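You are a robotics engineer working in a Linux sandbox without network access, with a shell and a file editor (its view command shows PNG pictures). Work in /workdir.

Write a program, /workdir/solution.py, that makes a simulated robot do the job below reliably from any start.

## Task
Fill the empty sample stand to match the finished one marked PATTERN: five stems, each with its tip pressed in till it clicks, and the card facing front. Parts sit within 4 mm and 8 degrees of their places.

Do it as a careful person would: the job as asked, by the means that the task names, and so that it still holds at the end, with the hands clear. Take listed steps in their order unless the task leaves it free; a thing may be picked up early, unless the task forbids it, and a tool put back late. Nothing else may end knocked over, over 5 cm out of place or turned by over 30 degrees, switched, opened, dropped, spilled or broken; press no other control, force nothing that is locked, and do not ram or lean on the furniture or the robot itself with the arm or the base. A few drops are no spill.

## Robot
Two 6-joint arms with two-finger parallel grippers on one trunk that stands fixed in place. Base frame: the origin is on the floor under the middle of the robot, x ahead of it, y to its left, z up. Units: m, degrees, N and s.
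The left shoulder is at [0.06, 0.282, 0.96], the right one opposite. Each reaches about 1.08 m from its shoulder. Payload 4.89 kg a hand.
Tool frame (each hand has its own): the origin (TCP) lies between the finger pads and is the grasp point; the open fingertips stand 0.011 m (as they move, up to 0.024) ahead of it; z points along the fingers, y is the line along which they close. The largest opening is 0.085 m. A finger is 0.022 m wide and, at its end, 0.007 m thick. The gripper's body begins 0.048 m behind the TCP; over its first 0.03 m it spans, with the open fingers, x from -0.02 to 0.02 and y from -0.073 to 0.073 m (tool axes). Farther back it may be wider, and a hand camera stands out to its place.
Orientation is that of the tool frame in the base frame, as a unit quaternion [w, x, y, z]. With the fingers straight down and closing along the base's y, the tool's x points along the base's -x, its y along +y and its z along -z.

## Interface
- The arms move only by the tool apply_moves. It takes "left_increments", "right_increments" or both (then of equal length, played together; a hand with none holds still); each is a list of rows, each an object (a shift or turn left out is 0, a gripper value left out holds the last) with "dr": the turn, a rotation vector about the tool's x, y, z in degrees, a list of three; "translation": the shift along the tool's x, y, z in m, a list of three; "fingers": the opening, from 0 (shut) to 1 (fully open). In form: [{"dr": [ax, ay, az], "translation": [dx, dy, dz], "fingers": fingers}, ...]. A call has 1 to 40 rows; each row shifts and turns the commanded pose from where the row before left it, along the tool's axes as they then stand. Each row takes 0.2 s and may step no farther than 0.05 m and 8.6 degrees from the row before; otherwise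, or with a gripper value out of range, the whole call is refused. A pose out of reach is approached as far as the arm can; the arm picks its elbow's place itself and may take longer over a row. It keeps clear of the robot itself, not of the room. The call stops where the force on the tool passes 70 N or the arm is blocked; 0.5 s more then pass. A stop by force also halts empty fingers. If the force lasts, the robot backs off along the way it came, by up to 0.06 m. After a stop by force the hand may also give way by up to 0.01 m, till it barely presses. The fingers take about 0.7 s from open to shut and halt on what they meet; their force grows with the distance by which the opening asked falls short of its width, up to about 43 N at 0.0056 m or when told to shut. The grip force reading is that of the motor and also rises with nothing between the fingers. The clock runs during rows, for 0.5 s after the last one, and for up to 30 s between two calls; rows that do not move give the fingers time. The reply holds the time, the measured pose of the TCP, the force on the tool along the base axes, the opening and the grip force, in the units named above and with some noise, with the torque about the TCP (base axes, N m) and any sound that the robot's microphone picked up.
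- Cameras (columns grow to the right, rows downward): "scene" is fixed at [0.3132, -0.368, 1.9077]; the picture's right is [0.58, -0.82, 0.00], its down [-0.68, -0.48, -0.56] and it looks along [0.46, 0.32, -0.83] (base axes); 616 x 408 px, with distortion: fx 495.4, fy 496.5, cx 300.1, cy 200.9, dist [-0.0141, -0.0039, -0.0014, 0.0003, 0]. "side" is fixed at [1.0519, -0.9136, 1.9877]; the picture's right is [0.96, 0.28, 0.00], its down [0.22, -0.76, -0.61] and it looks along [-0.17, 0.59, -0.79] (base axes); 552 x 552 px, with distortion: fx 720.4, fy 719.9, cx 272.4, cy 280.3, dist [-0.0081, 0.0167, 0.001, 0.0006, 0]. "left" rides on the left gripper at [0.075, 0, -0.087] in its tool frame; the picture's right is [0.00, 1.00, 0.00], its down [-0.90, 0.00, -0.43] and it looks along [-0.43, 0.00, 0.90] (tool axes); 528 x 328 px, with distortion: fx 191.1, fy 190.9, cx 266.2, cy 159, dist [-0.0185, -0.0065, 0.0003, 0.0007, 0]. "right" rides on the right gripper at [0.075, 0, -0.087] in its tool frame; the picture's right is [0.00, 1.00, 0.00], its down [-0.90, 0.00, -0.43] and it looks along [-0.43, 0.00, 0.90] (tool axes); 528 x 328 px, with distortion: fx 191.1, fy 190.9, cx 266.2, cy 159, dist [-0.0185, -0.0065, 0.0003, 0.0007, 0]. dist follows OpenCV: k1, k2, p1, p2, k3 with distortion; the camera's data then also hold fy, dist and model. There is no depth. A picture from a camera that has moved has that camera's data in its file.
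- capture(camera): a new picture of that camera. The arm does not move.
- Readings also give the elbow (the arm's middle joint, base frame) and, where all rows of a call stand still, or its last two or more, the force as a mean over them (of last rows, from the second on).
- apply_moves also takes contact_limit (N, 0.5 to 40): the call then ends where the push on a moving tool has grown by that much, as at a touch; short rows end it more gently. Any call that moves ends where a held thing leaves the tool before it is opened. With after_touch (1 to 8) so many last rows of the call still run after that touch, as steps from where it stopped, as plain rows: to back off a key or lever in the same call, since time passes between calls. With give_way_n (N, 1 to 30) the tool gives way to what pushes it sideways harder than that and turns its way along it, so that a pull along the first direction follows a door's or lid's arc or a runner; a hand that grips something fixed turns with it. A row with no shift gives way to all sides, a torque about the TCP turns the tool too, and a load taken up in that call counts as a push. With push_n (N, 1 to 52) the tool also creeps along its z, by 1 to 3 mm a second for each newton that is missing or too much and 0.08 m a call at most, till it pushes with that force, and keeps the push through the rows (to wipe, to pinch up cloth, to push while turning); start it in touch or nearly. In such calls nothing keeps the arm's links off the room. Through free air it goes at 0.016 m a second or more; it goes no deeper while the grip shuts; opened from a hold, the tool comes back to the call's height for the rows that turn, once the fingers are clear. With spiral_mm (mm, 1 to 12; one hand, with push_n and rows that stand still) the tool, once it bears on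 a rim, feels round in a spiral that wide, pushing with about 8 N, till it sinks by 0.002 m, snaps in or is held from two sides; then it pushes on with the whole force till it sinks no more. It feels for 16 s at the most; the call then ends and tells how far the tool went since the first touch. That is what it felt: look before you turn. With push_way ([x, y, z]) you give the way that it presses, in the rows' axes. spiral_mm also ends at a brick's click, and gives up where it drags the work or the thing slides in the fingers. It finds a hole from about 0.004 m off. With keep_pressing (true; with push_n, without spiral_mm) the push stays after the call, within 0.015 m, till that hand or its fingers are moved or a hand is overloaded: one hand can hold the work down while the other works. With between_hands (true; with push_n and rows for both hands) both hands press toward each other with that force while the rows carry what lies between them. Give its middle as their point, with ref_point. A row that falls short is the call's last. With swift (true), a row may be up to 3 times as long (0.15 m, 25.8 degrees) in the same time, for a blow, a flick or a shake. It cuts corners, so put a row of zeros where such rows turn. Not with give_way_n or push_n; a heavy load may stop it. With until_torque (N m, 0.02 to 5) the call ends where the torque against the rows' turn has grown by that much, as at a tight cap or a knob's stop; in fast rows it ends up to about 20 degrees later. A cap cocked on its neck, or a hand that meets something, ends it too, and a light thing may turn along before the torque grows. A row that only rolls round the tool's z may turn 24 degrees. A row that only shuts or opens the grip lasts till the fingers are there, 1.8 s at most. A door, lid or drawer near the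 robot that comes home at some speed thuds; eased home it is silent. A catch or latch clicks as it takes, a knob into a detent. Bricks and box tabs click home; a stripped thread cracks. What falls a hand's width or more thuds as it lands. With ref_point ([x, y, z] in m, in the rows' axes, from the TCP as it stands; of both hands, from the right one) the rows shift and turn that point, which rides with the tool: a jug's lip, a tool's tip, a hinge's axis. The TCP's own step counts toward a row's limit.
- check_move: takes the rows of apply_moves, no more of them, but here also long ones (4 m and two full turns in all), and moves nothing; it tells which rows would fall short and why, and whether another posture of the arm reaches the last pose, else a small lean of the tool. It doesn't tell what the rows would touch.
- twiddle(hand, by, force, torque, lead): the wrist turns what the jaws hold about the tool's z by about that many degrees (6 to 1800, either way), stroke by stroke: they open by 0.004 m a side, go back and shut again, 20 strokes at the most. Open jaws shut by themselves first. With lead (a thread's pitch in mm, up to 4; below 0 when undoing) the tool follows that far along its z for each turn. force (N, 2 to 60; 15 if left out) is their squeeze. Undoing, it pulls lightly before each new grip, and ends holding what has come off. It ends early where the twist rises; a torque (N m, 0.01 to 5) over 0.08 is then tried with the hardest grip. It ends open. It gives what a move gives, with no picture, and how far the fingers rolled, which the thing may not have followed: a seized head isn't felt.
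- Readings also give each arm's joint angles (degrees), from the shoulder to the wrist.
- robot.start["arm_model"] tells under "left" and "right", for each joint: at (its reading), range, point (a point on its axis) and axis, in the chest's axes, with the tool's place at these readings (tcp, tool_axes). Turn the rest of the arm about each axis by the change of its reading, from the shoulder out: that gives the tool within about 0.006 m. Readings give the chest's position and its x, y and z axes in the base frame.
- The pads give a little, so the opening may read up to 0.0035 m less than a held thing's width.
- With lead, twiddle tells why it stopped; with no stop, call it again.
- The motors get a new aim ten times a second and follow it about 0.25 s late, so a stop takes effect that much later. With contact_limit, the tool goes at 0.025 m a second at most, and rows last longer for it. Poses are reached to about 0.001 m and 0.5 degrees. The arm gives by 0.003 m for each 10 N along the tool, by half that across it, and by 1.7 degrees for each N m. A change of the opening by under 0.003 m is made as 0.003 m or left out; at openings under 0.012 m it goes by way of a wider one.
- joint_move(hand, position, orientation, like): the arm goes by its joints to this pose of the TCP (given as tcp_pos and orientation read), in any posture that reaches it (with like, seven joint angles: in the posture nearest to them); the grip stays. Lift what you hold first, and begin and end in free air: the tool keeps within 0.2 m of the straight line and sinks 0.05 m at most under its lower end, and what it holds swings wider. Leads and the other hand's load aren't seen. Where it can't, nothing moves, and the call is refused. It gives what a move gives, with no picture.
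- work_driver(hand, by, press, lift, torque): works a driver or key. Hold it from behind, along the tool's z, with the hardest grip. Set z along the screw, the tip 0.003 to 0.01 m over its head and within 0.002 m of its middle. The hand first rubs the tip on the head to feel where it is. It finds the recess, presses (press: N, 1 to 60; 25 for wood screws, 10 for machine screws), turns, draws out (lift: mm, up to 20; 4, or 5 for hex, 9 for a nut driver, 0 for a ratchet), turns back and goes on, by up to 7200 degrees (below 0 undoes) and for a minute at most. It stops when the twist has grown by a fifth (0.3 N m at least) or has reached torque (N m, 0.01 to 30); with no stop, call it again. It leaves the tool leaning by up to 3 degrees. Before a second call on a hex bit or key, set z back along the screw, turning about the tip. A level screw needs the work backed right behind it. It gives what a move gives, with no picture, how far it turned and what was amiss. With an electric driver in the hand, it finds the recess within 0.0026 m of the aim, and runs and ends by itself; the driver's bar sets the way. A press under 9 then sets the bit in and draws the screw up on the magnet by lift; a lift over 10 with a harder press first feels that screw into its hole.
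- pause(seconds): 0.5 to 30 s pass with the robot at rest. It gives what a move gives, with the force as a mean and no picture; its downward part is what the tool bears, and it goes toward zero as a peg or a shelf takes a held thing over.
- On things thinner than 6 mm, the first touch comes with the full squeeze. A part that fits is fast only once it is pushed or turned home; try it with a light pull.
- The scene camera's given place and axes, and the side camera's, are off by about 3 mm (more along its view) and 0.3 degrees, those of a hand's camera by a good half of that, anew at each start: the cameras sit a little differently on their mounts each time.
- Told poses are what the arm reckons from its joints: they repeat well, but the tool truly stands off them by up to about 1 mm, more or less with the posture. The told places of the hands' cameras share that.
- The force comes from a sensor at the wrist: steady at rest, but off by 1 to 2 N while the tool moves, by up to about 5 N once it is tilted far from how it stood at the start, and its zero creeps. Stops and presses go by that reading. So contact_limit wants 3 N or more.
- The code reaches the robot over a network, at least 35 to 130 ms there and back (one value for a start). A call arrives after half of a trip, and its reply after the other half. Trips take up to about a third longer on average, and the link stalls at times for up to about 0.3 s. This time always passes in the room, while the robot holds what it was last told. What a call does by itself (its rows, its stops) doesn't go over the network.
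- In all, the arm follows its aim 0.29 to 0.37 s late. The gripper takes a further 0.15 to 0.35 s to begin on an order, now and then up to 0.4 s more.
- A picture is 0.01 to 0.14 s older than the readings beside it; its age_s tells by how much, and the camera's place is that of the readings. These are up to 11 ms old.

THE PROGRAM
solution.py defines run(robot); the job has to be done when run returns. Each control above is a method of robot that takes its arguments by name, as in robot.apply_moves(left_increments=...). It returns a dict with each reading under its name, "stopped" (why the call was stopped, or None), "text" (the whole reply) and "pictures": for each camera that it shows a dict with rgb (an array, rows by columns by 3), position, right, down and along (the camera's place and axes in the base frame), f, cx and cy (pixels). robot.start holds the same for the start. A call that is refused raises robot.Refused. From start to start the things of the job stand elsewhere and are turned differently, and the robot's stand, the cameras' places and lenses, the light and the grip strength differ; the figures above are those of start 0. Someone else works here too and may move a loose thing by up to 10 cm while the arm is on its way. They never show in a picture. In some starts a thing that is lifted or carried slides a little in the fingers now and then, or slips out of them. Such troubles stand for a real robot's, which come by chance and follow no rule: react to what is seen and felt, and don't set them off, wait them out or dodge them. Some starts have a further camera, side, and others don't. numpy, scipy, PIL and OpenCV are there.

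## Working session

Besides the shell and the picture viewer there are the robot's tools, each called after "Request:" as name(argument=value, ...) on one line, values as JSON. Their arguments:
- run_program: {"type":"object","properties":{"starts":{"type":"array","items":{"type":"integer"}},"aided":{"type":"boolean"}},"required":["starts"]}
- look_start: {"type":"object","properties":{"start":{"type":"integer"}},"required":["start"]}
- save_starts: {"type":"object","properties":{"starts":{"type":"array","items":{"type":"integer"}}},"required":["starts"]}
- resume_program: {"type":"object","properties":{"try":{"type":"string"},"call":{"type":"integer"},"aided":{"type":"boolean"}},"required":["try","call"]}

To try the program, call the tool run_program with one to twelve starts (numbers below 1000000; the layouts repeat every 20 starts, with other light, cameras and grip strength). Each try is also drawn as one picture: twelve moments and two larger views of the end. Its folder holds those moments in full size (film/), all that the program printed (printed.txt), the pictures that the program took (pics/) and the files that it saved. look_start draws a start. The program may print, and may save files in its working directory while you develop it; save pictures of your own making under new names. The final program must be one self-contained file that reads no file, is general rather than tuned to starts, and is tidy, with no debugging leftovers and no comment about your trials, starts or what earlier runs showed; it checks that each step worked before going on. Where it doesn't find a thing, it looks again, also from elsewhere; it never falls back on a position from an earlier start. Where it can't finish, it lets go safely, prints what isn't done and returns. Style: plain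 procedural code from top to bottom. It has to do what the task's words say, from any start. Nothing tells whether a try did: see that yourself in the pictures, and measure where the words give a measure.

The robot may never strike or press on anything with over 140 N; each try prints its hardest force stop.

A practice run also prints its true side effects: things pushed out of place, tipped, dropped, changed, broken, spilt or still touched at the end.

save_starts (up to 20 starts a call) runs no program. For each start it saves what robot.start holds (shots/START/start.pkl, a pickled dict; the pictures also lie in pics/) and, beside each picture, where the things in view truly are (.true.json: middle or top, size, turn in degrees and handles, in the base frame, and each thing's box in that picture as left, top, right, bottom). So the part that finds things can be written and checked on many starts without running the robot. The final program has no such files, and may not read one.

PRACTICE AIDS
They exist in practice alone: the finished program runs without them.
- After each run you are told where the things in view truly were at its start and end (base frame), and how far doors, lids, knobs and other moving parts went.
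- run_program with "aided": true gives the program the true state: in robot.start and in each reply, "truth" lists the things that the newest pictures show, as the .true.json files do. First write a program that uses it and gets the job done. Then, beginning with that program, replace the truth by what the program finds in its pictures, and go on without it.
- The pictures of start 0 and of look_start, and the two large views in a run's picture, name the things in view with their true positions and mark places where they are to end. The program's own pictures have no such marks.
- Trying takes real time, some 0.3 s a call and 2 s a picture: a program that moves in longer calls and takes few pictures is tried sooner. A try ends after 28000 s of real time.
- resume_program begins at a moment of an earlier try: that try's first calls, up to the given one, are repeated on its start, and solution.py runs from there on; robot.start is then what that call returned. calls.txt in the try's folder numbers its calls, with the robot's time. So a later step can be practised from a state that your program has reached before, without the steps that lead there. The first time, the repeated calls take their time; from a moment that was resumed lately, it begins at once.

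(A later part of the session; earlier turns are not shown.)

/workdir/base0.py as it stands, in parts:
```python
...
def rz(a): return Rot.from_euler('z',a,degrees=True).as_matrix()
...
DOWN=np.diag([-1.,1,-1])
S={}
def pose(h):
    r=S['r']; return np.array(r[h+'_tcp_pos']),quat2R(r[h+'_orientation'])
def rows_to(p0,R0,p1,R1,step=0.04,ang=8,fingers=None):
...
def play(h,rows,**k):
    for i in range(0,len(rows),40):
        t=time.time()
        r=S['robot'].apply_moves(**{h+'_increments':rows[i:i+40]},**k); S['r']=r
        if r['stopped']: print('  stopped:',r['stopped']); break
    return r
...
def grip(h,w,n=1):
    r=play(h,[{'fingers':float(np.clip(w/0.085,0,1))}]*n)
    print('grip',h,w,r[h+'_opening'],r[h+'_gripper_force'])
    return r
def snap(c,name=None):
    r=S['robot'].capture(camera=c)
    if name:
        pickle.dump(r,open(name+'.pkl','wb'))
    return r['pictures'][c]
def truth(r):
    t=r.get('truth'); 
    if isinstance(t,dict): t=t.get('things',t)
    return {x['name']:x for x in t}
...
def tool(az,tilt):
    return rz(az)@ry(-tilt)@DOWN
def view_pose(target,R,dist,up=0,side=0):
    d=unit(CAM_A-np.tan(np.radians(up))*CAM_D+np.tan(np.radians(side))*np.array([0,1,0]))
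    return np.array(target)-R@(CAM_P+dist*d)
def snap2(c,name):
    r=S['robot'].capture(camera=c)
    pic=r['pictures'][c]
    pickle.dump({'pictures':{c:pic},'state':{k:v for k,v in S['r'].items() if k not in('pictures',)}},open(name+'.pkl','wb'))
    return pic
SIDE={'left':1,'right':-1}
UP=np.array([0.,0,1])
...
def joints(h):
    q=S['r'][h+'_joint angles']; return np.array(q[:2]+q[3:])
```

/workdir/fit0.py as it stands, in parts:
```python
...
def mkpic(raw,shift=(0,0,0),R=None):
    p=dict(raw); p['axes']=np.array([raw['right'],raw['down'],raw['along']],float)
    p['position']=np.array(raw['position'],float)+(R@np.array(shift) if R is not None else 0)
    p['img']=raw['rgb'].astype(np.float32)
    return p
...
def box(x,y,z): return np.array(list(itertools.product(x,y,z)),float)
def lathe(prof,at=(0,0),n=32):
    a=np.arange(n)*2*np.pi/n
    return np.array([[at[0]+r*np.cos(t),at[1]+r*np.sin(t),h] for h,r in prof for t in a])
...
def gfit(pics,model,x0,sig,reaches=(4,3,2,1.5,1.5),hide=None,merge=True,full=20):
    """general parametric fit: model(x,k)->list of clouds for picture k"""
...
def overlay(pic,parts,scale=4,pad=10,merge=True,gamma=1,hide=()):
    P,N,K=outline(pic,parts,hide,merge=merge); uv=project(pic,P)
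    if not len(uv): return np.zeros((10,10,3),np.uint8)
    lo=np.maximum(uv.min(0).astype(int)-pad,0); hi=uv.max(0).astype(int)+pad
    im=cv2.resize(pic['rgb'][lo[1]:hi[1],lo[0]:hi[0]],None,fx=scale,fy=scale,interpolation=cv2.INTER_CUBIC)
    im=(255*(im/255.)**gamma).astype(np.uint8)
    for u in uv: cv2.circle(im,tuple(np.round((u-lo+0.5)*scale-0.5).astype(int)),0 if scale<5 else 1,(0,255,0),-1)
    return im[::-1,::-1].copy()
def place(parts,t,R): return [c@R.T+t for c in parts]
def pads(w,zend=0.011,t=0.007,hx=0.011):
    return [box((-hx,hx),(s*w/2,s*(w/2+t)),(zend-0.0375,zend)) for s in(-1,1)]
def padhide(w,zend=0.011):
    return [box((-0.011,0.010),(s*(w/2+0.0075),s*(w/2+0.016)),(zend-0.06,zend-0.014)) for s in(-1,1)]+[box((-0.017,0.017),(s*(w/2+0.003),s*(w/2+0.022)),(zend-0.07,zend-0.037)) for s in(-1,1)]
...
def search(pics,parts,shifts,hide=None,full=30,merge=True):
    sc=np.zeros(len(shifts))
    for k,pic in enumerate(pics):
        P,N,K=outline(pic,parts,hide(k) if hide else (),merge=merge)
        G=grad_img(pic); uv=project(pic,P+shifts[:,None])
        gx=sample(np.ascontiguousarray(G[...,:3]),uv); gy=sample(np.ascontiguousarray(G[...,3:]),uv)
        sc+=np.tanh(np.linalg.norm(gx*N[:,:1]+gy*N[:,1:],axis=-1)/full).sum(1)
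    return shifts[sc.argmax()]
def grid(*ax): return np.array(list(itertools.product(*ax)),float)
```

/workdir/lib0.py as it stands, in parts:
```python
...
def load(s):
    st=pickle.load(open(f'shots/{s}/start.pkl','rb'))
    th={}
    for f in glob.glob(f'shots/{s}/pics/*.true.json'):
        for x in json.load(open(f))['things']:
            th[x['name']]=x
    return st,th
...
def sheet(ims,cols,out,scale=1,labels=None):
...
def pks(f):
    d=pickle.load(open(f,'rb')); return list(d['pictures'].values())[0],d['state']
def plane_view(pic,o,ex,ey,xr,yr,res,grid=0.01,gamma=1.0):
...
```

View /workdir/v/a.png

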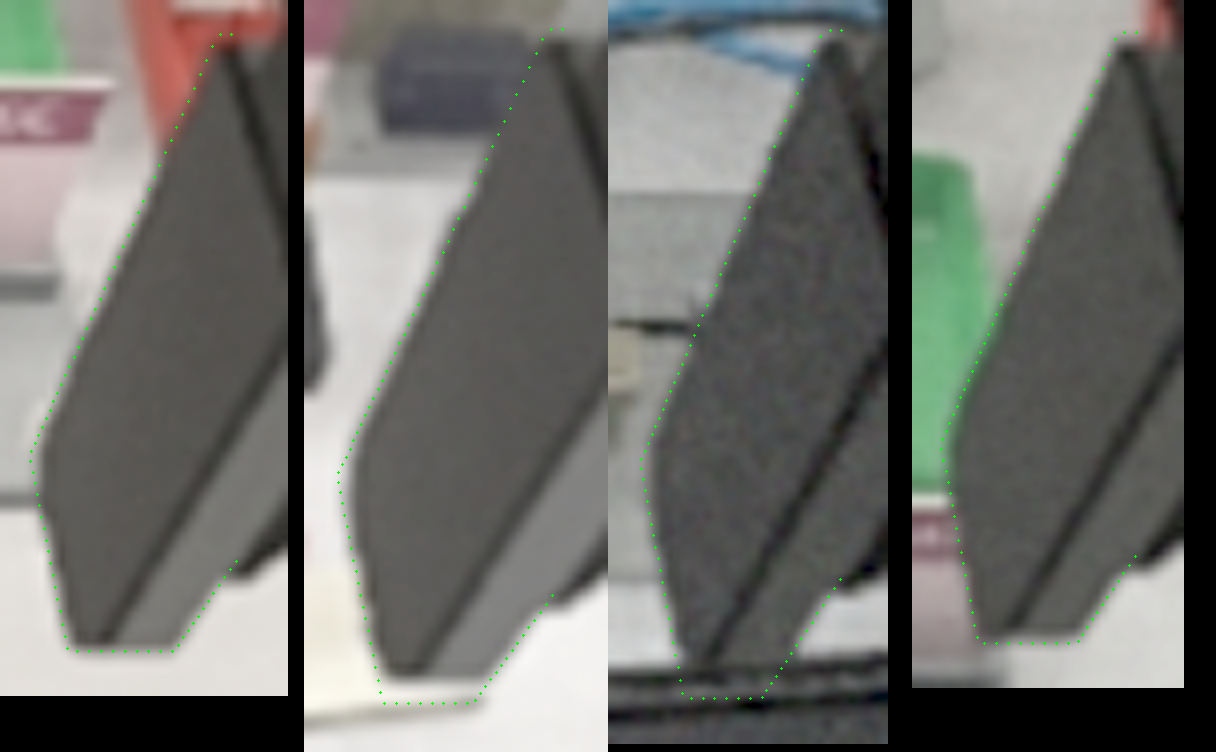

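```bash
cd /workdir; cat >> fit0.py <<'E'
def calib(raw,p,R,w):
    pic=mkpic(raw); hide=lambda k:place(padhide(w),p,R)
    a=np.arange(-5,5.1,1)*0.001; B=np.array([CAM_D,[0,1,0],CAM_A])
    m=pads(w,0.0099,0.008,0.0097)
    d=search([pic],place(m,p,R),grid(a,a,2*a)@B@R.T,hide,full=100)
    return gfit([pic],lambda x,k:place(m,p-R@x,R),-R.T@d,[0.003]*3,(3,2,1.5,1.5),hide=hide,full=40)
def hand_of(f): return list(pickle.load(open(f,'rb'))['pictures'])[0]
def loadcal(d):
    out={}
    for h in SIDE:
        raw,S['r']=pks(f'{d}/cal_{h[0]}.pkl'); out[h]=calib(raw,*pose(h),S['r'][h+'_opening'])[0]
    return out
def lp(d,n,cal):
    f=f'{d}/{n}.pkl'; h=hand_of(f); raw,S['r']=pks(f); p,R=pose(h)
    pic=mkpic(raw,cal[h],R); w=S['r'][h+'_opening']
    pic['hide']=place(pads(w)+padhide(w)+[box((-0.02,0.02),(-0.075,0.075),(-0.06,-0.03))],p,R)
    return pic
E
python3 -c "
from fit0 import *
d='runs/006_start2'; cal=loadcal(d); print(cal)
pics=[lp(d,n,cal) for n in 'st_top st_front st_top2 st_end st_top3'.split()]
def body(x,k): return place([box((-x[4],x[4]),(-x[5],x[5]),(0,x[6])),box((x[7],x[8]),(-x[9],x[9]),(0.01,x[10]))],[x[0],x[1],x[2]],rz(x[3]))
x,q,rms=gfit(pics,body,[0.699,-0.033,0.75,5,0.035,0.11,0.018,0.017,0.03,0.101,0.031],[0.002,0.002,0.0002,1,0.0005,0.0005,0.003,0.003,0.003,0.003,0.001],(6,5,4,3,2,1.5),hide=lambda k:pics[k]['hide'])
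print(np.round(x,4),q,rms)
def holes(y,k): return place([lathe([(y[0],y[1])],(y[2],i*y[3])) for i in range(-2,3)],x[:3],rz(x[3]))
y,q,rms=gfit(pics,holes,[x[6],0.01,-0.012,0.04],[0.002,0.001,0.003,0.001],(5,4,3,2,1.5),hide=lambda k:pics[k]['hide'],full=10)
print(np.round(y,5),q,rms)
ims=[overlay(p,body(x,0)+holes(y,0),2,merge=False,gamma=0.6) for p in pics[:2]]
R=rz(x[3])
ims+=[plane_view(p,x[:3]+[0,0,0.031],-R[:,1],-R[:,0],(0.06,0.12),(-0.04,0.0),0.00008,0.005,0.5) for p in (pics[0],pics[3])]
sheet(ims,2,'v/a.png')
"
```

```text
{'left': array([ 0.00105041, -0.00166692,  0.00059185]), 'right': array([ 0.00189195, -0.00063448, -0.00108915])}
[ 0.6994 -0.0323  0.75    4.5153  0.0357  0.1097  0.0192  0.0145  0.029
  0.1018  0.0308] 0.6017544865608215 0.228220539314875
[ 0.01775  0.00988 -0.01396  0.0422 ] 0.5613790154457092 0.28224181887654204
```

View /workdir/v/a.png

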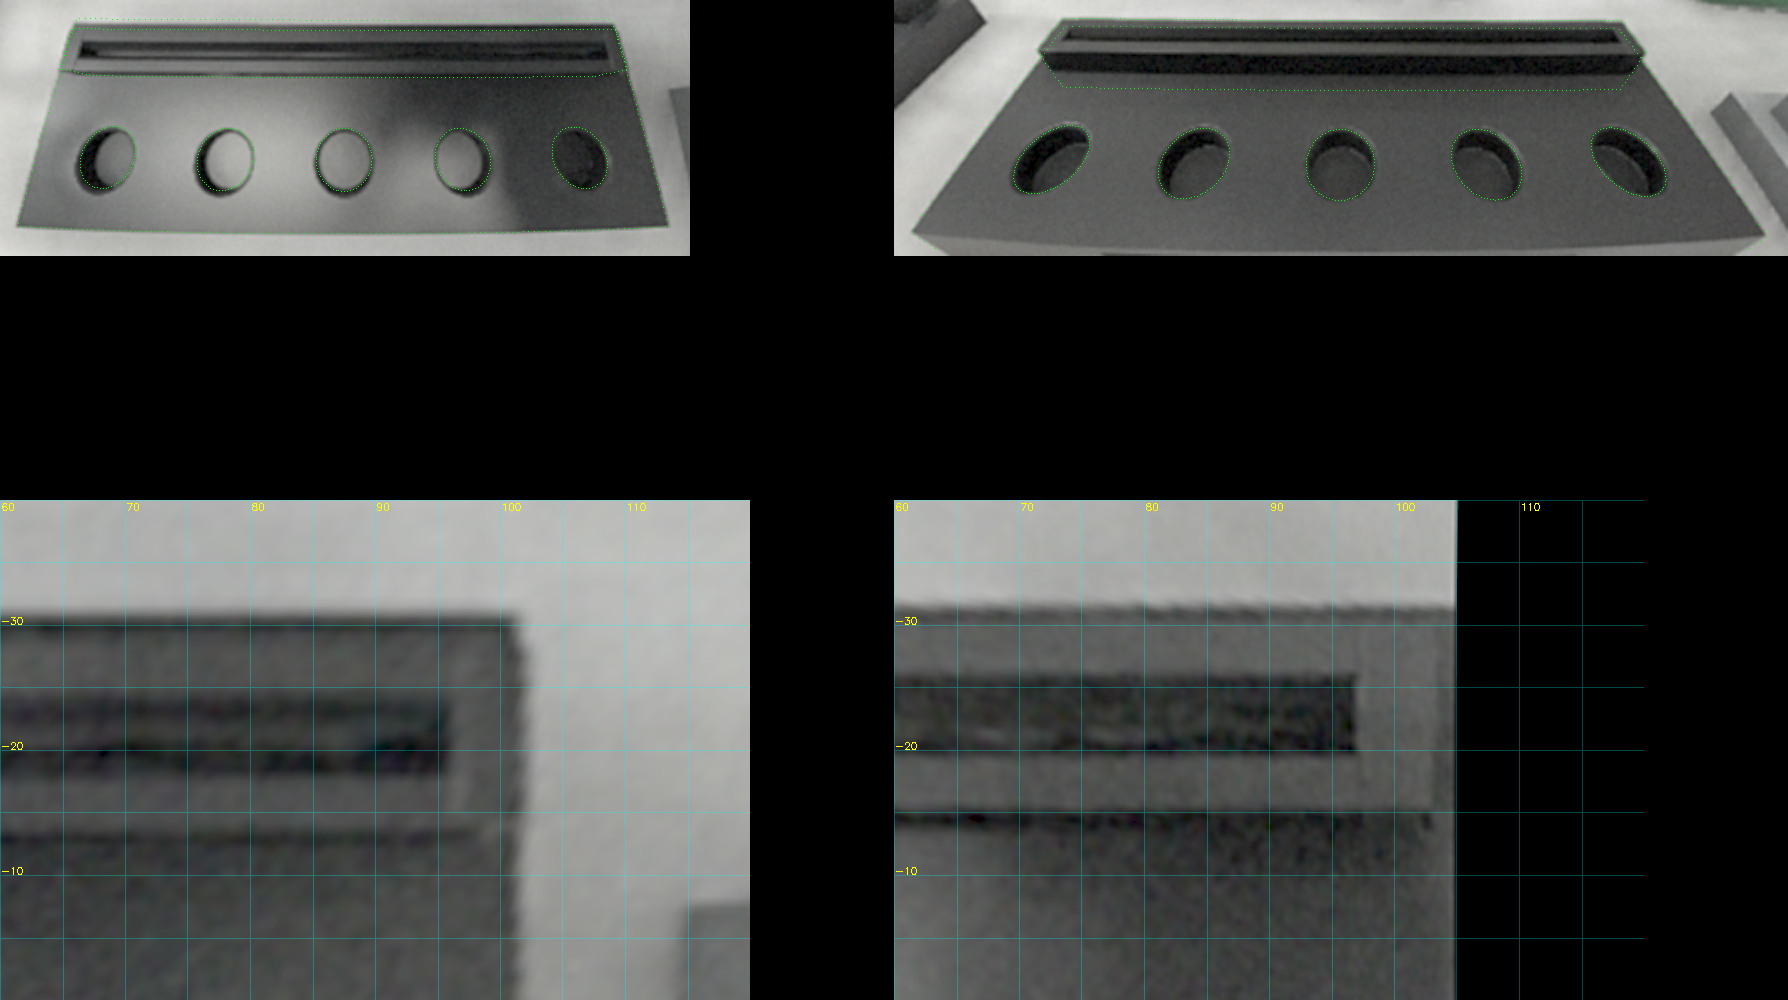

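```bash
cd /workdir; python3 -c "
from fit0 import *
d='runs/006_start2'; cal=loadcal(d)
ims=[]
p=lp(d,'pat_near',cal)
pics=[p,lp(d,'pat_far',cal)]
def body(x,k): return place([box((-0.035,0.035),(-0.11,0.11),(0,x[4]))],[x[0],x[1],x[2]],rz(x[3]))
x,q,rms=gfit(pics,body,[0.714,0.247,0.75,0,0.02],[0.004,0.004,0.0002,1,0.001],(6,5,4,3,2,1.5),hide=lambda k:pics[k]['hide'])
print(x,q,rms)
R=rz(x[3])
ims.append(plane_view(p,x[:3]+R@[-0.014,0,0],-R[:,1],-R[:,2],(-0.105,0.105),(-0.11,-0.01),0.00014,0.005,0.7))
sheet(ims,1,'v/a.png')
ims=[]
p=lp(d,'lip',cal); a=rz(-78+90)@[1,0,0]
ims.append(plane_view(p,[0.686,-0.463,0.754],a,np.cross(a,UP),(-0.025,0.025),(-0.012,0.012),0.00007,0.005,0.7))
p=lp(d,'masc',cal); a=rz(-149+90)@[1,0,0]
ims.append(plane_view(p,[0.517,-0.076,0.754],a,np.cross(a,UP),(-0.025,0.025),(-0.012,0.012),0.00007,0.005,0.7))
p=lp(d,'sb_bore',cal)
ims.append(plane_view(p,[0.553,0.172,0.811],[0,-1,0],[-1,0,0],(-0.02,0.01),(-0.008,0.008),0.00004,0.001,0.7))
ims.append(plane_view(p,[0.551,0.218,0.811],[0,-1,0],[-1,0,0],(-0.015,0.015),(-0.008,0.008),0.00004,0.001,0.7))
sheet(ims,2,'v/b.png')
"
```

```text
[0.71624204 0.24722393 0.74997291 0.08025795 0.01989815] 0.33303412795066833 0.16109427773019977
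```

View /workdir/v/a.png

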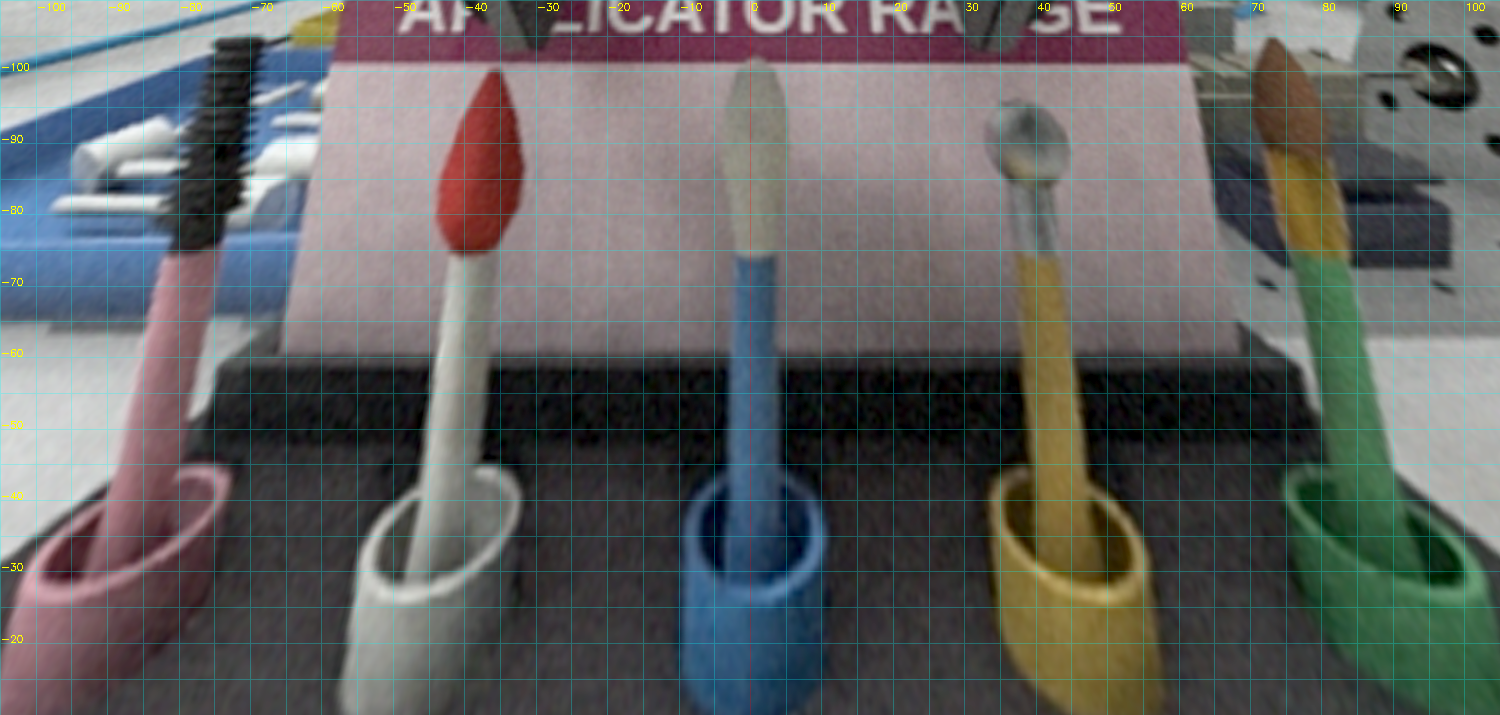

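View /workdir/v/b.png

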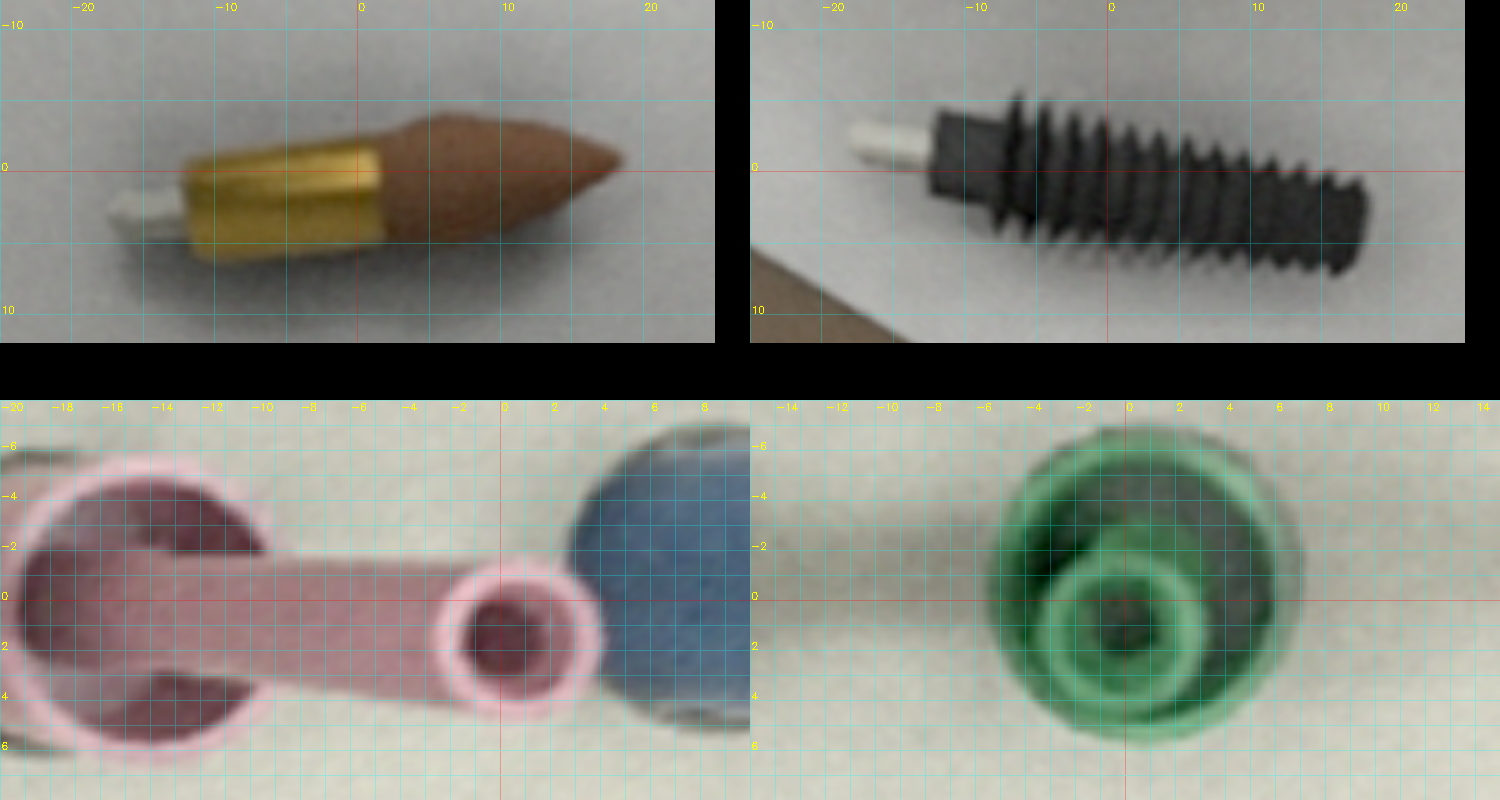

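```bash
cd /workdir; cat > exp0.py <<'E'
CAL={}
def mm(prof): return [(h/1000,r/1000) for h,r in prof]
STAND=[box((-0.035,0.035),(-0.11,0.11),(0,0.0195)),box((0.014,0.030),(-0.1015,0.1015),(0.0195,0.031))]
HOLES=[lathe([(0.0195,0.0099)],(-0.014,i*0.042)) for i in range(-2,3)]
STEM=[lathe(mm([(0,9),(19,9)])),lathe(mm([(19,3.2),(54,3.2)]))]
SHANK=lathe(mm([(0,1.0),(0.8,1.5),(6,1.5)]))
TIPS={'lip brush':[SHANK,lathe(mm([(6,3.5),(19,3.7)])),lathe(mm([(19,3.7),(23,4.5),(27,4.2),(31,2.8),(36,0.4)]))],
'mascara brush':[SHANK,lathe(mm([(6,3),(11,3)])),lathe(mm([(11,5),(36,3.2)]))],
'silicone tip':[SHANK,lathe(mm([(6,3),(9,5.2),(12,6),(17,5.7),(24,3.4),(31,0.5)]))],
'large flocked tip':[SHANK,lathe(mm([(6,3),(18,4.8),(22,4.8),(27,3.8),(31,2),(32,0.8)]))],
'steel ball tip':[SHANK,lathe(mm([(6,3),(15,3)])),lathe(mm([(20-6*np.cos(a),6*np.sin(a)) for a in np.linspace(0.1,3.04,12)]))]}
def zend(w): return 0.024-0.0571*(0.996-np.sqrt(1-((w/2-0.0052)/0.0571)**2))
def shoot(h,name=None):
    raw=snap2(h,name) if name else snap(h); p,R=pose(h); w=S['r'][h+'_opening']
    pic=mkpic(raw,CAL[h],R)
    pic['hide']=place(pads(w,zend(w))+padhide(w,zend(w)),p,R)
    return pic
def q(h,p,R,fingers=None,still=1,**k):
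    p0,R0=pose(h)
    return play(h,rows_to(p0,R0,np.array(p,float),R,fingers=fingers)+[{}]*still,**k)
def settle(h,p,R,tol=0.0003):
    for i in range(6):
        p0,R0=pose(h); e=p-p0
        if np.linalg.norm(e[:2])<tol and abs(e[2])<2*tol: break
        q(h,p0+0.7*e,R if i==0 else R0)
    print('  settled',i,np.round(e*1000,1))
def over(h,p,R,z=0.92,fingers=None):
    p0,R0=pose(h); q(h,[p0[0],p0[1],max(z,p0[2])],R0,still=0); q(h,[p[0],p[1],max(z,p[2])],R,fingers,still=0); q(h,p,R)
def calibrate(h):
    raw=snap2(h,'cal_'+h[0]); CAL[h],a,b=calib(raw,*pose(h),S['r'][h+'_opening']); print('cal',h,CAL[h],a,b)
def fit_flat(pics,parts,x0,sig=(0.003,0.003,0.001,2),reaches=(5,4,3,2,1.5),**k):
    x,a,b=gfit(pics,lambda x,k:place(parts,x[:3],rz(x[3])),x0,sig,reaches,hide=lambda k:pics[k]['hide'],**k)
    print('  fit',np.round(x,4),round(a,2),round(b,2)); return x
def fit_rod(pics,parts,t,R,sig=(0.002,0.002,0.002,3,3),reaches=(5,4,3,2,1.5),**k):
    f=lambda x:R@Rot.from_rotvec([x[3],x[4],0],degrees=True).as_matrix()
    x,a,b=gfit(pics,lambda x,k:place(parts,x[:3],f(x)),np.r_[t,0,0],sig,reaches,hide=lambda k:pics[k]['hide'],**k)
    print('  rod',np.round(x[:3],4),np.round(f(x)[:,2],3),round(a,2),round(b,2)); return x[:3],f(x)
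def log(h,tag=''):
    r=S['r']; print('   ',tag,r[h+'_tcp_pos'],'F',r[h+'_ft_force'],'T',r[h+'_wrist_torque'],r[h+'_opening'],r[h+'_gripper_force'],r['stopped'] or '',{k:v for k,v in r.items() if 'sound' in k or 'hear' in k},[l for l in r['text'].split('\n') if not l.startswith(('left','right','chest','time'))])
def shift(h,d,n=1,still=0,**k):
    p,R=pose(h); return play(h,[{'translation':(R.T@np.array(d,float)/n).tolist()}]*n+[{}]*still,**k)
def tr(name):
    x=truth(S['r']).get(name)
    if x: print('   truth',name,x['centre'],x['yaw'],x['tilt'],x['foot_top_z'])
    return x
E
cat > mk.sh <<'E'
( cat lib0.py base0.py; grep -v '^from \(lib0\|base0\)' fit0.py; cat exp0.py; cat $1 ) > solution.py
E
cat > e1.py <<'E'
def run(robot):
    S['robot']=robot;S['r']=robot.start; T=truth(robot.start)
    c=T['empty sample stand']; st=np.r_[c['centre'][:2],0.75,c['yaw']+90]
    q('right',[0.55,-0.35,1.0],DOWN); calibrate('right')
    h='left'
    q(h,[st[0]-0.1,0.1,0.95],DOWN); calibrate(h)
    pics=[]
    for az,tilt in((-30,0),(0,25)):
        R=tool(az,tilt); over(h,view_pose(st[:3],R,0.2,15),R); pics.append(shoot(h,'st%d'%tilt))
    st=fit_flat(pics,STAND+HOLES,st,merge=False,full=12)
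    for i,col in enumerate(['pink','white','blue','gold','green']):
        c=T[col+' sample stem']; f=np.r_[c['centre'][:2],0.757]; R=tool(st[3],0)
        over(h,f+[0,0,0.09],R,fingers=0.5); pic=shoot(h,'stem_'+col)
        f,_=fit_rod([pic],STEM,f,np.eye(3),(0.002,0.002,0.0001,0.01,0.01))
        g=f+[0,0,0.030+0.024]
        q(h,g+[0,0,0.015],R,fingers=0.02/0.085); q(h,g,R); settle(h,g,R); grip(h,0); log(h)
        p,Q=pose(h); off=f-p; off-=Q[:,1]*(off@Q[:,1])
        hole=st[:3]+rz(st[3])@[-0.014,(2-i)*0.042,0.0195]
        over(h,hole-off+[0,0,0.005],R); 
        pic=shoot(h,'held_'+col); f2,_=fit_rod([pic],STEM,pose(h)[0]+off,np.eye(3),(0.002,0.002,0.0001,0.01,0.01)); print('   in hand',np.round((f2-pose(h)[0]-off)*1000,2))
        err=np.array([[0,0,0],[0.001,0,0],[0,0.0015,0],[0,0,0],[0,0,0]][i])
        settle(h,hole-off+[0,0,0.003]+err,R); log(h)
        shift(h,[0,0,-0.02],10,contact_limit=4); log(h,'down'); print('   depth',(hole-off-pose(h)[0])*1000)
        shift(h,[0,0,0],1); log(h)
        grip(h,0.025); q(h,pose(h)[0]+[0,0,0.06],R); shoot(h,'placed_'+col); tr(col+' sample stem'); tr('empty sample stand')
    q(h,[0.5,0.3,1.0],DOWN)
E
sh mk.sh e1.py
```

```text
(no output)
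```

Request:
run_program(starts=[2], aided=true)

```text
start 2: the program ran to its end; ended at 150 s after 125 calls; force stops 0; side effects: none; picture: runs/007_start2/film.png
truly, at the start (base frame, m): empty sample stand middle [0.699, -0.033, 0.765], turned -85.0 degrees; header card middle [0.706, -0.28, 0.808], turned -90.0 degrees; pink sample stem middle [0.553, 0.172, 0.784], turned -88.0 degrees; white sample stem middle [0.548, 0.311, 0.784], turned -88.0 degrees; blue sample stem middle [0.554, 0.126, 0.784], turned -88.0 degrees; gold sample stem middle [0.549, 0.264, 0.784], turned -88.0 degrees; green sample stem middle [0.551, 0.218, 0.784], turned -88.0 degrees; mascara brush middle [0.517, -0.076, 0.754], turned -149.0 degrees; silicone tip middle [0.631, -0.364, 0.773], turned -90.0 degrees; large flocked tip middle [0.631, -0.322, 0.774], turned -90.0 degrees; steel ball tip middle [0.631, -0.28, 0.771], turned -90.0 degrees; lip brush middle [0.686, -0.463, 0.754], turned -78.0 degrees; stem board middle [0.551, 0.218, 0.756], turned -88.0 degrees; tip board middle [0.666, -0.28, 0.765], turned -90.0 degrees; pattern stand middle [0.69, 0.247, 0.803], turned -90.0 degrees; right press trigger middle [0.798, 0.073, 0.785], slid to -0.0 (shut 0.0, open 0.003)
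truly, at the end (base frame, m): empty sample stand middle [0.699, -0.032, 0.765], turned -85.0 degrees; header card middle [0.706, -0.28, 0.808], turned -90.0 degrees; pink sample stem middle [0.679, 0.051, 0.785], turned -88.0 degrees; white sample stem middle [0.682, 0.009, 0.785], turned -100.0 degrees; blue sample stem middle [0.685, -0.033, 0.785], turned -96.0 degrees; gold sample stem middle [0.689, -0.075, 0.785], turned -90.0 degrees; green sample stem middle [0.692, -0.117, 0.785], turned -88.0 degrees; mascara brush middle [0.517, -0.076, 0.754], turned -149.0 degrees; silicone tip middle [0.631, -0.364, 0.773], turned -90.0 degrees; large flocked tip middle [0.631, -0.322, 0.774], turned -90.0 degrees; steel ball tip middle [0.631, -0.28, 0.771], turned -90.0 degrees; lip brush middle [0.686, -0.463, 0.754], turned -78.0 degrees; stem board middle [0.551, 0.216, 0.756], turned -88.0 degrees; tip board middle [0.666, -0.28, 0.765], turned -90.0 degrees; pattern stand middle [0.69, 0.247, 0.803], turned -90.0 degrees; finished wand middle [0.847, -0.297, 0.763], turned 96.0 degrees
truly, parts that move: right press trigger slides from 0 (shut) to 3 (open) mm: -0 at the start, -0 to -0 on the way, -0 at the end; staking pin slides from 0 (shut) to 6 (open) mm: -0 at the start, -0 to -0 on the way, -0 at the end
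.549, 0.2632, 0.8107] F [-0.1, 0.1, 0.5] T [-0.01, -0.01, 0.02] 0.0064 33.8  {} []
  rod [ 0.6884 -0.0745  0.7741] [0. 0. 1.] 0.87 0.18
   in hand [-0.02  0.51  0.  ]
  settled 1 [-0.   0.2 -0.5]
     [0.6879, -0.0753, 0.8255] F [-0.2, -0.1, 0.5] T [0.03, -0.01, 0.01] 0.0064 33.5  {} []
  stopped: stopped in row 6 (left hand): the force on the tool changed by as much as was asked; the commanded pose now lies on the row's line, as far along as the tool got
    down [0.6883, -0.0754, 0.8205] F [-0.3, 0.3, 0.0] T [0.0, -0.02, -0.01] 0.0064 33.8 stopped in row 6 (left hand): the force on the tool changed by as much as was asked; the commanded pose now lies on the row's line, as far along as the tool got {} ["stopped in row 6 (left hand): the force on the tool changed by as much as was asked; the commanded pose now lies on the row's line, as far along as the tool got"]
   depth [-0.42194078  0.30956645  1.47942816]
     [0.6883, -0.0754, 0.8207] F [-0.2, 0.2, -0.3] T [-0.02, -0.01, -0.01] 0.0064 34.0  {} []
grip left 0.025 0.0248 0.0
   truth gold sample stem [0.689, -0.075, 0.785] -90.0 0 [0.758, 0.812]
   truth empty sample stand [0.699, -0.032, 0.765] -85.0 0 [0.75, 0.781]
  rod [0.5508 0.2167 0.757 ] [-0.  0.  1.] 0.76 0.25
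  settled 1 [ 0.1  0.3 -0.4]
grip left 0 0.0064 34.0
     [0.5509, 0.2162, 0.8108] F [-0.3, 0.0, 0.1] T [0.0, -0.02, 0.0] 0.0064 34.0  {} []
  rod [ 0.6912 -0.1173  0.7732] [0. 0. 1.] 0.85 0.18
   in hand [0.27 0.05 0.  ]
  settled 5 [-0.6  1.2 -0.2]
     [0.6913, -0.1168, 0.8255] F [-0.2, -0.1, 0.1] T [0.02, -0.02, 0.01] 0.0064 33.8  {} []
  stopped: stopped in row 10 (left hand): the force on the tool changed by as much as was asked; the commanded pose now lies on the row's line, as far along as the tool got
    down [0.6913, -0.117, 0.8115] F [0.1, -0.7, 1.2] T [0.08, -0.02, 0.03] 0.0064 33.8 stopped in row 10 (left hand): the force on the tool changed by as much as was asked; the commanded pose now lies on the row's line, as far along as the tool got {} ["stopped in row 10 (left hand): the force on the tool changed by as much as was asked; the commanded pose now lies on the row's line, as far along as the tool got"]
   depth [ 7.22302732e-03 -2.77539306e-01  1.05827384e+01]
     [0.6913, -0.117, 0.8115] F [-0.4, -0.1, 0.7] T [0.04, -0.05, 0.02] 0.0064 33.8  {} []
grip left 0.025 0.0248 0.0
   truth green sample stem [0.692, -0.117, 0.785] -88.0 0 [0.758, 0.812]
   truth empty sample stand [0.699, -0.032, 0.765] -85.0 0 [0.75, 0.781]
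```

```bash
cd /workdir; head -c 5000 runs/007_start2/printed.txt; tail -1 runs/007_start2/calls.txt
```

```text
cal right [ 0.00163868 -0.00039064 -0.00078706] 0.8914188742637634 0.13900813169912216
cal left [ 0.00048047 -0.0015231   0.00041604] 0.5559369325637817 0.19266330508844995
  fit [ 0.6985 -0.0325  0.7488  4.5523] 0.57 0.29
  rod [0.5522 0.1715 0.757 ] [-0. -0.  1.] 0.74 0.24
  settled 0 [-0.   0.   0.3]
grip left 0 0.0064 33.4
     [0.5522, 0.1715, 0.8107] F [-0.1, 0.2, 0.1] T [-0.04, 0.0, 0.0] 0.0064 33.4  {} []
  rod [0.6775 0.0507 0.7734] [ 0. -0.  1.] 0.87 0.23
   in hand [0.12 0.14 0.  ]
  settled 5 [-0.3  0.   0.8]
     [0.6783, 0.0504, 0.8252] F [-0.4, -0.2, -0.2] T [0.01, -0.03, 0.01] 0.0064 34.2  {} []
  stopped: stopped in row 9 (left hand): the force on the tool changed by as much as was asked; the commanded pose now lies on the row's line, as far along as the tool got
    down [0.678, 0.0503, 0.8115] F [-0.1, -0.1, 1.1] T [0.0, 0.01, -0.01] 0.0064 33.4 stopped in row 9 (left hand): the force on the tool changed by as much as was asked; the commanded pose now lies on the row's line, as far along as the tool got {} ["stopped in row 9 (left hand): the force on the tool changed by as much as was asked; the commanded pose now lies on the row's line, as far along as the tool got"]
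   depth [-0.10787538  0.21295715 10.48178674]
     [0.678, 0.0503, 0.8115] F [-0.1, 0.0, 0.6] T [0.0, 0.03, 0.0] 0.0064 33.6  {} []
grip left 0.025 0.0248 0.0
   truth pink sample stem [0.679, 0.05, 0.785] -88.0 0 [0.758, 0.812]
   truth empty sample stand [0.699, -0.033, 0.765] -85.0 0 [0.75, 0.781]
  rod [0.5472 0.3099 0.757 ] [0. 0. 1.] 0.66 0.18
  settled 5 [ 0.1 -0.3 -0.2]
grip left 0 0.0064 34.0
     [0.5471, 0.3102, 0.8112] F [-0.1, -0.3, 0.0] T [0.03, 0.01, 0.0] 0.0064 34.0  {} []
  rod [0.6809 0.0075 0.7739] [ 0. -0.  1.] 0.87 0.2
   in hand [ 0.08 -0.33  0.  ]
  settled 3 [0.  0.2 0.3]
     [0.6821, 0.0078, 0.8252] F [-0.2, 0.3, 0.6] T [-0.05, -0.02, 0.01] 0.0064 34.3  {} []
  stopped: stopped in row 4 (left hand): the force on the tool changed by as much as was asked; the commanded pose now lies on the row's line, as far along as the tool got
    down [0.6819, 0.0078, 0.8214] F [-0.4, -0.3, 1.0] T [0.0, 0.01, -0.01] 0.0064 34.3 stopped in row 4 (left hand): the force on the tool changed by as much as was asked; the commanded pose now lies on the row's line, as far along as the tool got {} ["stopped in row 4 (left hand): the force on the tool changed by as much as was asked; the commanded pose now lies on the row's line, as far along as the tool got"]
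   depth [-0.75514544  0.17654714  1.07837929]
     [0.682, 0.0079, 0.8216] F [-0.2, 0.1, 0.8] T [-0.01, 0.01, 0.0] 0.0064 33.6  {} []
grip left 0.025 0.0248 0.0
   truth white sample stem [0.682, 0.008, 0.785] -100.0 0 [0.758, 0.812]
   truth empty sample stand [0.699, -0.033, 0.765] -85.0 0 [0.75, 0.781]
  rod [0.5542 0.1253 0.757 ] [-0.  0.  1.] 0.79 0.27
  settled 3 [-0.  -0.3 -0.3]
grip left 0 0.0064 34.4
     [0.5538, 0.1251, 0.8112] F [-0.1, 0.2, 0.3] T [-0.03, -0.01, 0.0] 0.0064 34.4  {} []
  rod [ 0.6849 -0.0336  0.773 ] [ 0. -0.  1.] 0.87 0.18
   in hand [-0.4  -0.21  0.  ]
  settled 5 [ 0.1 -1.1  0.2]
     [0.6843, -0.0325, 0.8254] F [-0.2, 0.0, -0.2] T [0.0, -0.02, 0.0] 0.0064 33.6  {} []
  stopped: stopped in row 5 (left hand): the force on the tool changed by as much as was asked; the commanded pose now lies on the row's line, as far along as the tool got
    down [0.6845, -0.0333, 0.8214] F [-0.5, -0.8, 0.0] T [-0.1, -0.03, 0.01] 0.0064 33.8 stopped in row 5 (left hand): the force on the tool changed by as much as was asked; the commanded pose now lies on the row's line, as far along as the tool got {} ["stopped in row 5 (left hand): the force on the tool changed by as much as was asked; the commanded pose now lies on the row's line, as far along as the tool got"]
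   depth [-0.33787974 -0.38117385  1.08411613]
     [0.6842, -0.0322, 0.8221] F [0.0, -0.7, 0.7] T [-0.05, 0.04, 0.0] 0.0064 33.8  {} []
grip left 0.025 0.0248 0.0
   truth blue sample stem [0.685, -0.033, 0.785] -96.0 0 [0.758, 0.812]
   truth empty sample stand [0.699, -0.032, 0.765] -85.0 0 [0.75, 0.781]
  rod [0.549  0.2631 0.757 ] [-0. -0.  1.] 0.65 0.25
  settled 0 [-0.  -0.1  0.3]
grip left 0 0.0064 33.8
     [0.549, 0.2632, 0.8107] F [-0.1, 0.1, 0.5] T [-0.01, -0.01, 0.02] 0.0064 33.8  {} []
  rod [ 0.6884 -0.0745  0.7741] [0. 0. 1.] 0.87 0.18
   in hand [-0.02  0.51  0.  ]
  settled 1 [-0.   0.2 -0.5]
     [0.6879, -0.0753, 0.8255] F [-0.2, -0.1, 0.5] T [0.03, -0.01, 0.01] 0.0064 33.5  {} []
  stopped: stopped in row 6 (left hand): the force on the tool changed by as much as was asked; the commanded pose now lies on the row's line, as far along as the tool got
    down [0.6883, -0.0754, 0.8205] F [-0.3, 0.3, 0.0] T [0.0, -0.02, -0.01] 0.0064 33.8 stopped in row 6 (left hand): the force on the tool changed by as much as was asked; the commanded pose now lies on the row's line, as far along as the tool got {} ["stopped in row 6 (left hand): the force on the tool changed by as much as w125 150.3 s apply_moves
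```

```bash
cd /workdir; cat > e2.py <<'E'
def run(robot):
    S['robot']=robot;S['r']=robot.start
    h='right'; P=np.array([0.72,-0.05,0.9]); R=tool(30,45)
    q(h,P,R,still=2); out=[]
    def rec(tag,d):
        pic=snap(h); out.append((tag,d,pose(h),{k:v for k,v in pic.items() if k!='rgb'},joints(h)))
    rec('s',np.zeros(3))
    for ax in range(3):
        for i in range(16):
            d=np.zeros(3); d[ax]=0.0003; play(h,[{'translation':(R.T@d).tolist()},{}]); rec('ax%d'%ax,d)
    rng=np.random.default_rng(1)
    for i in range(24):
        d=rng.normal(size=3); d*=0.004/np.linalg.norm(d); play(h,[{'translation':(R.T@d).tolist()},{}]); rec('rnd',d)
    pickle.dump(out,open('steps.pkl','wb'))
E
sh mk.sh e2.py
```

```text
(no output)
```

Request:
run_program(starts=[2])

```text
start 2: the program ran to its end; ended at 88 s after 146 calls; force stops 0; side effects: none; picture: runs/008_start2/film.png
truly, at the start (base frame, m): empty sample stand middle [0.699, -0.033, 0.765], turned -85.0 degrees; header card middle [0.706, -0.28, 0.808], turned -90.0 degrees; pink sample stem middle [0.553, 0.172, 0.784], turned -88.0 degrees; white sample stem middle [0.548, 0.311, 0.784], turned -88.0 degrees; blue sample stem middle [0.554, 0.126, 0.784], turned -88.0 degrees; gold sample stem middle [0.549, 0.264, 0.784], turned -88.0 degrees; green sample stem middle [0.551, 0.218, 0.784], turned -88.0 degrees; mascara brush middle [0.517, -0.076, 0.754], turned -149.0 degrees; silicone tip middle [0.631, -0.364, 0.773], turned -90.0 degrees; large flocked tip middle [0.631, -0.322, 0.774], turned -90.0 degrees; steel ball tip middle [0.631, -0.28, 0.771], turned -90.0 degrees; lip brush middle [0.686, -0.463, 0.754], turned -78.0 degrees; stem board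 middle [0.551, 0.218, 0.756], turned -88.0 degrees; tip board middle [0.666, -0.28, 0.765], turned -90.0 degrees; pattern stand middle [0.69, 0.247, 0.803], turned -90.0 degrees; right press trigger middle [0.798, 0.073, 0.785], slid to -0.0 (shut 0.0, open 0.003)
truly, at the end (base frame, m): empty sample stand middle [0.699, -0.033, 0.765], turned -85.0 degrees; header card middle [0.706, -0.28, 0.808], turned -90.0 degrees; pink sample stem middle [0.553, 0.172, 0.784], turned -88.0 degrees; white sample stem middle [0.548, 0.311, 0.784], turned -88.0 degrees; blue sample stem middle [0.554, 0.126, 0.784], turned -88.0 degrees; gold sample stem middle [0.549, 0.264, 0.784], turned -88.0 degrees; green sample stem middle [0.551, 0.218, 0.784], turned -88.0 degrees; mascara brush middle [0.517, -0.076, 0.754], turned -149.0 degrees; silicone tip middle [0.631, -0.364, 0.773], turned -90.0 degrees; large flocked tip middle [0.631, -0.322, 0.774], turned -90.0 degrees; steel ball tip middle [0.631, -0.28, 0.771], turned -90.0 degrees; lip brush middle [0.686, -0.463, 0.754], turned -78.0 degrees; right press trigger middle [0.798, 0.073, 0.785], slid to -0.0 (shut 0.0, open 0.003); staking pin middle [0.835, 0.139, 0.796], slid to -0.0 (shut 0.0, open 0.006); finished wand middle [0.847, -0.231, 0.763], turned 88.0 degrees; tip board middle [0.666, -0.28, 0.765], turned -90.0 degrees
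truly, parts that move: right press trigger slides from 0 (shut) to 3 (open) mm: -0 at the start, -0 to -0 on the way, -0 at the end; staking pin slides from 0 (shut) to 6 (open) mm: -0 at the start, -0 to -0 on the way, -0 at the end
```

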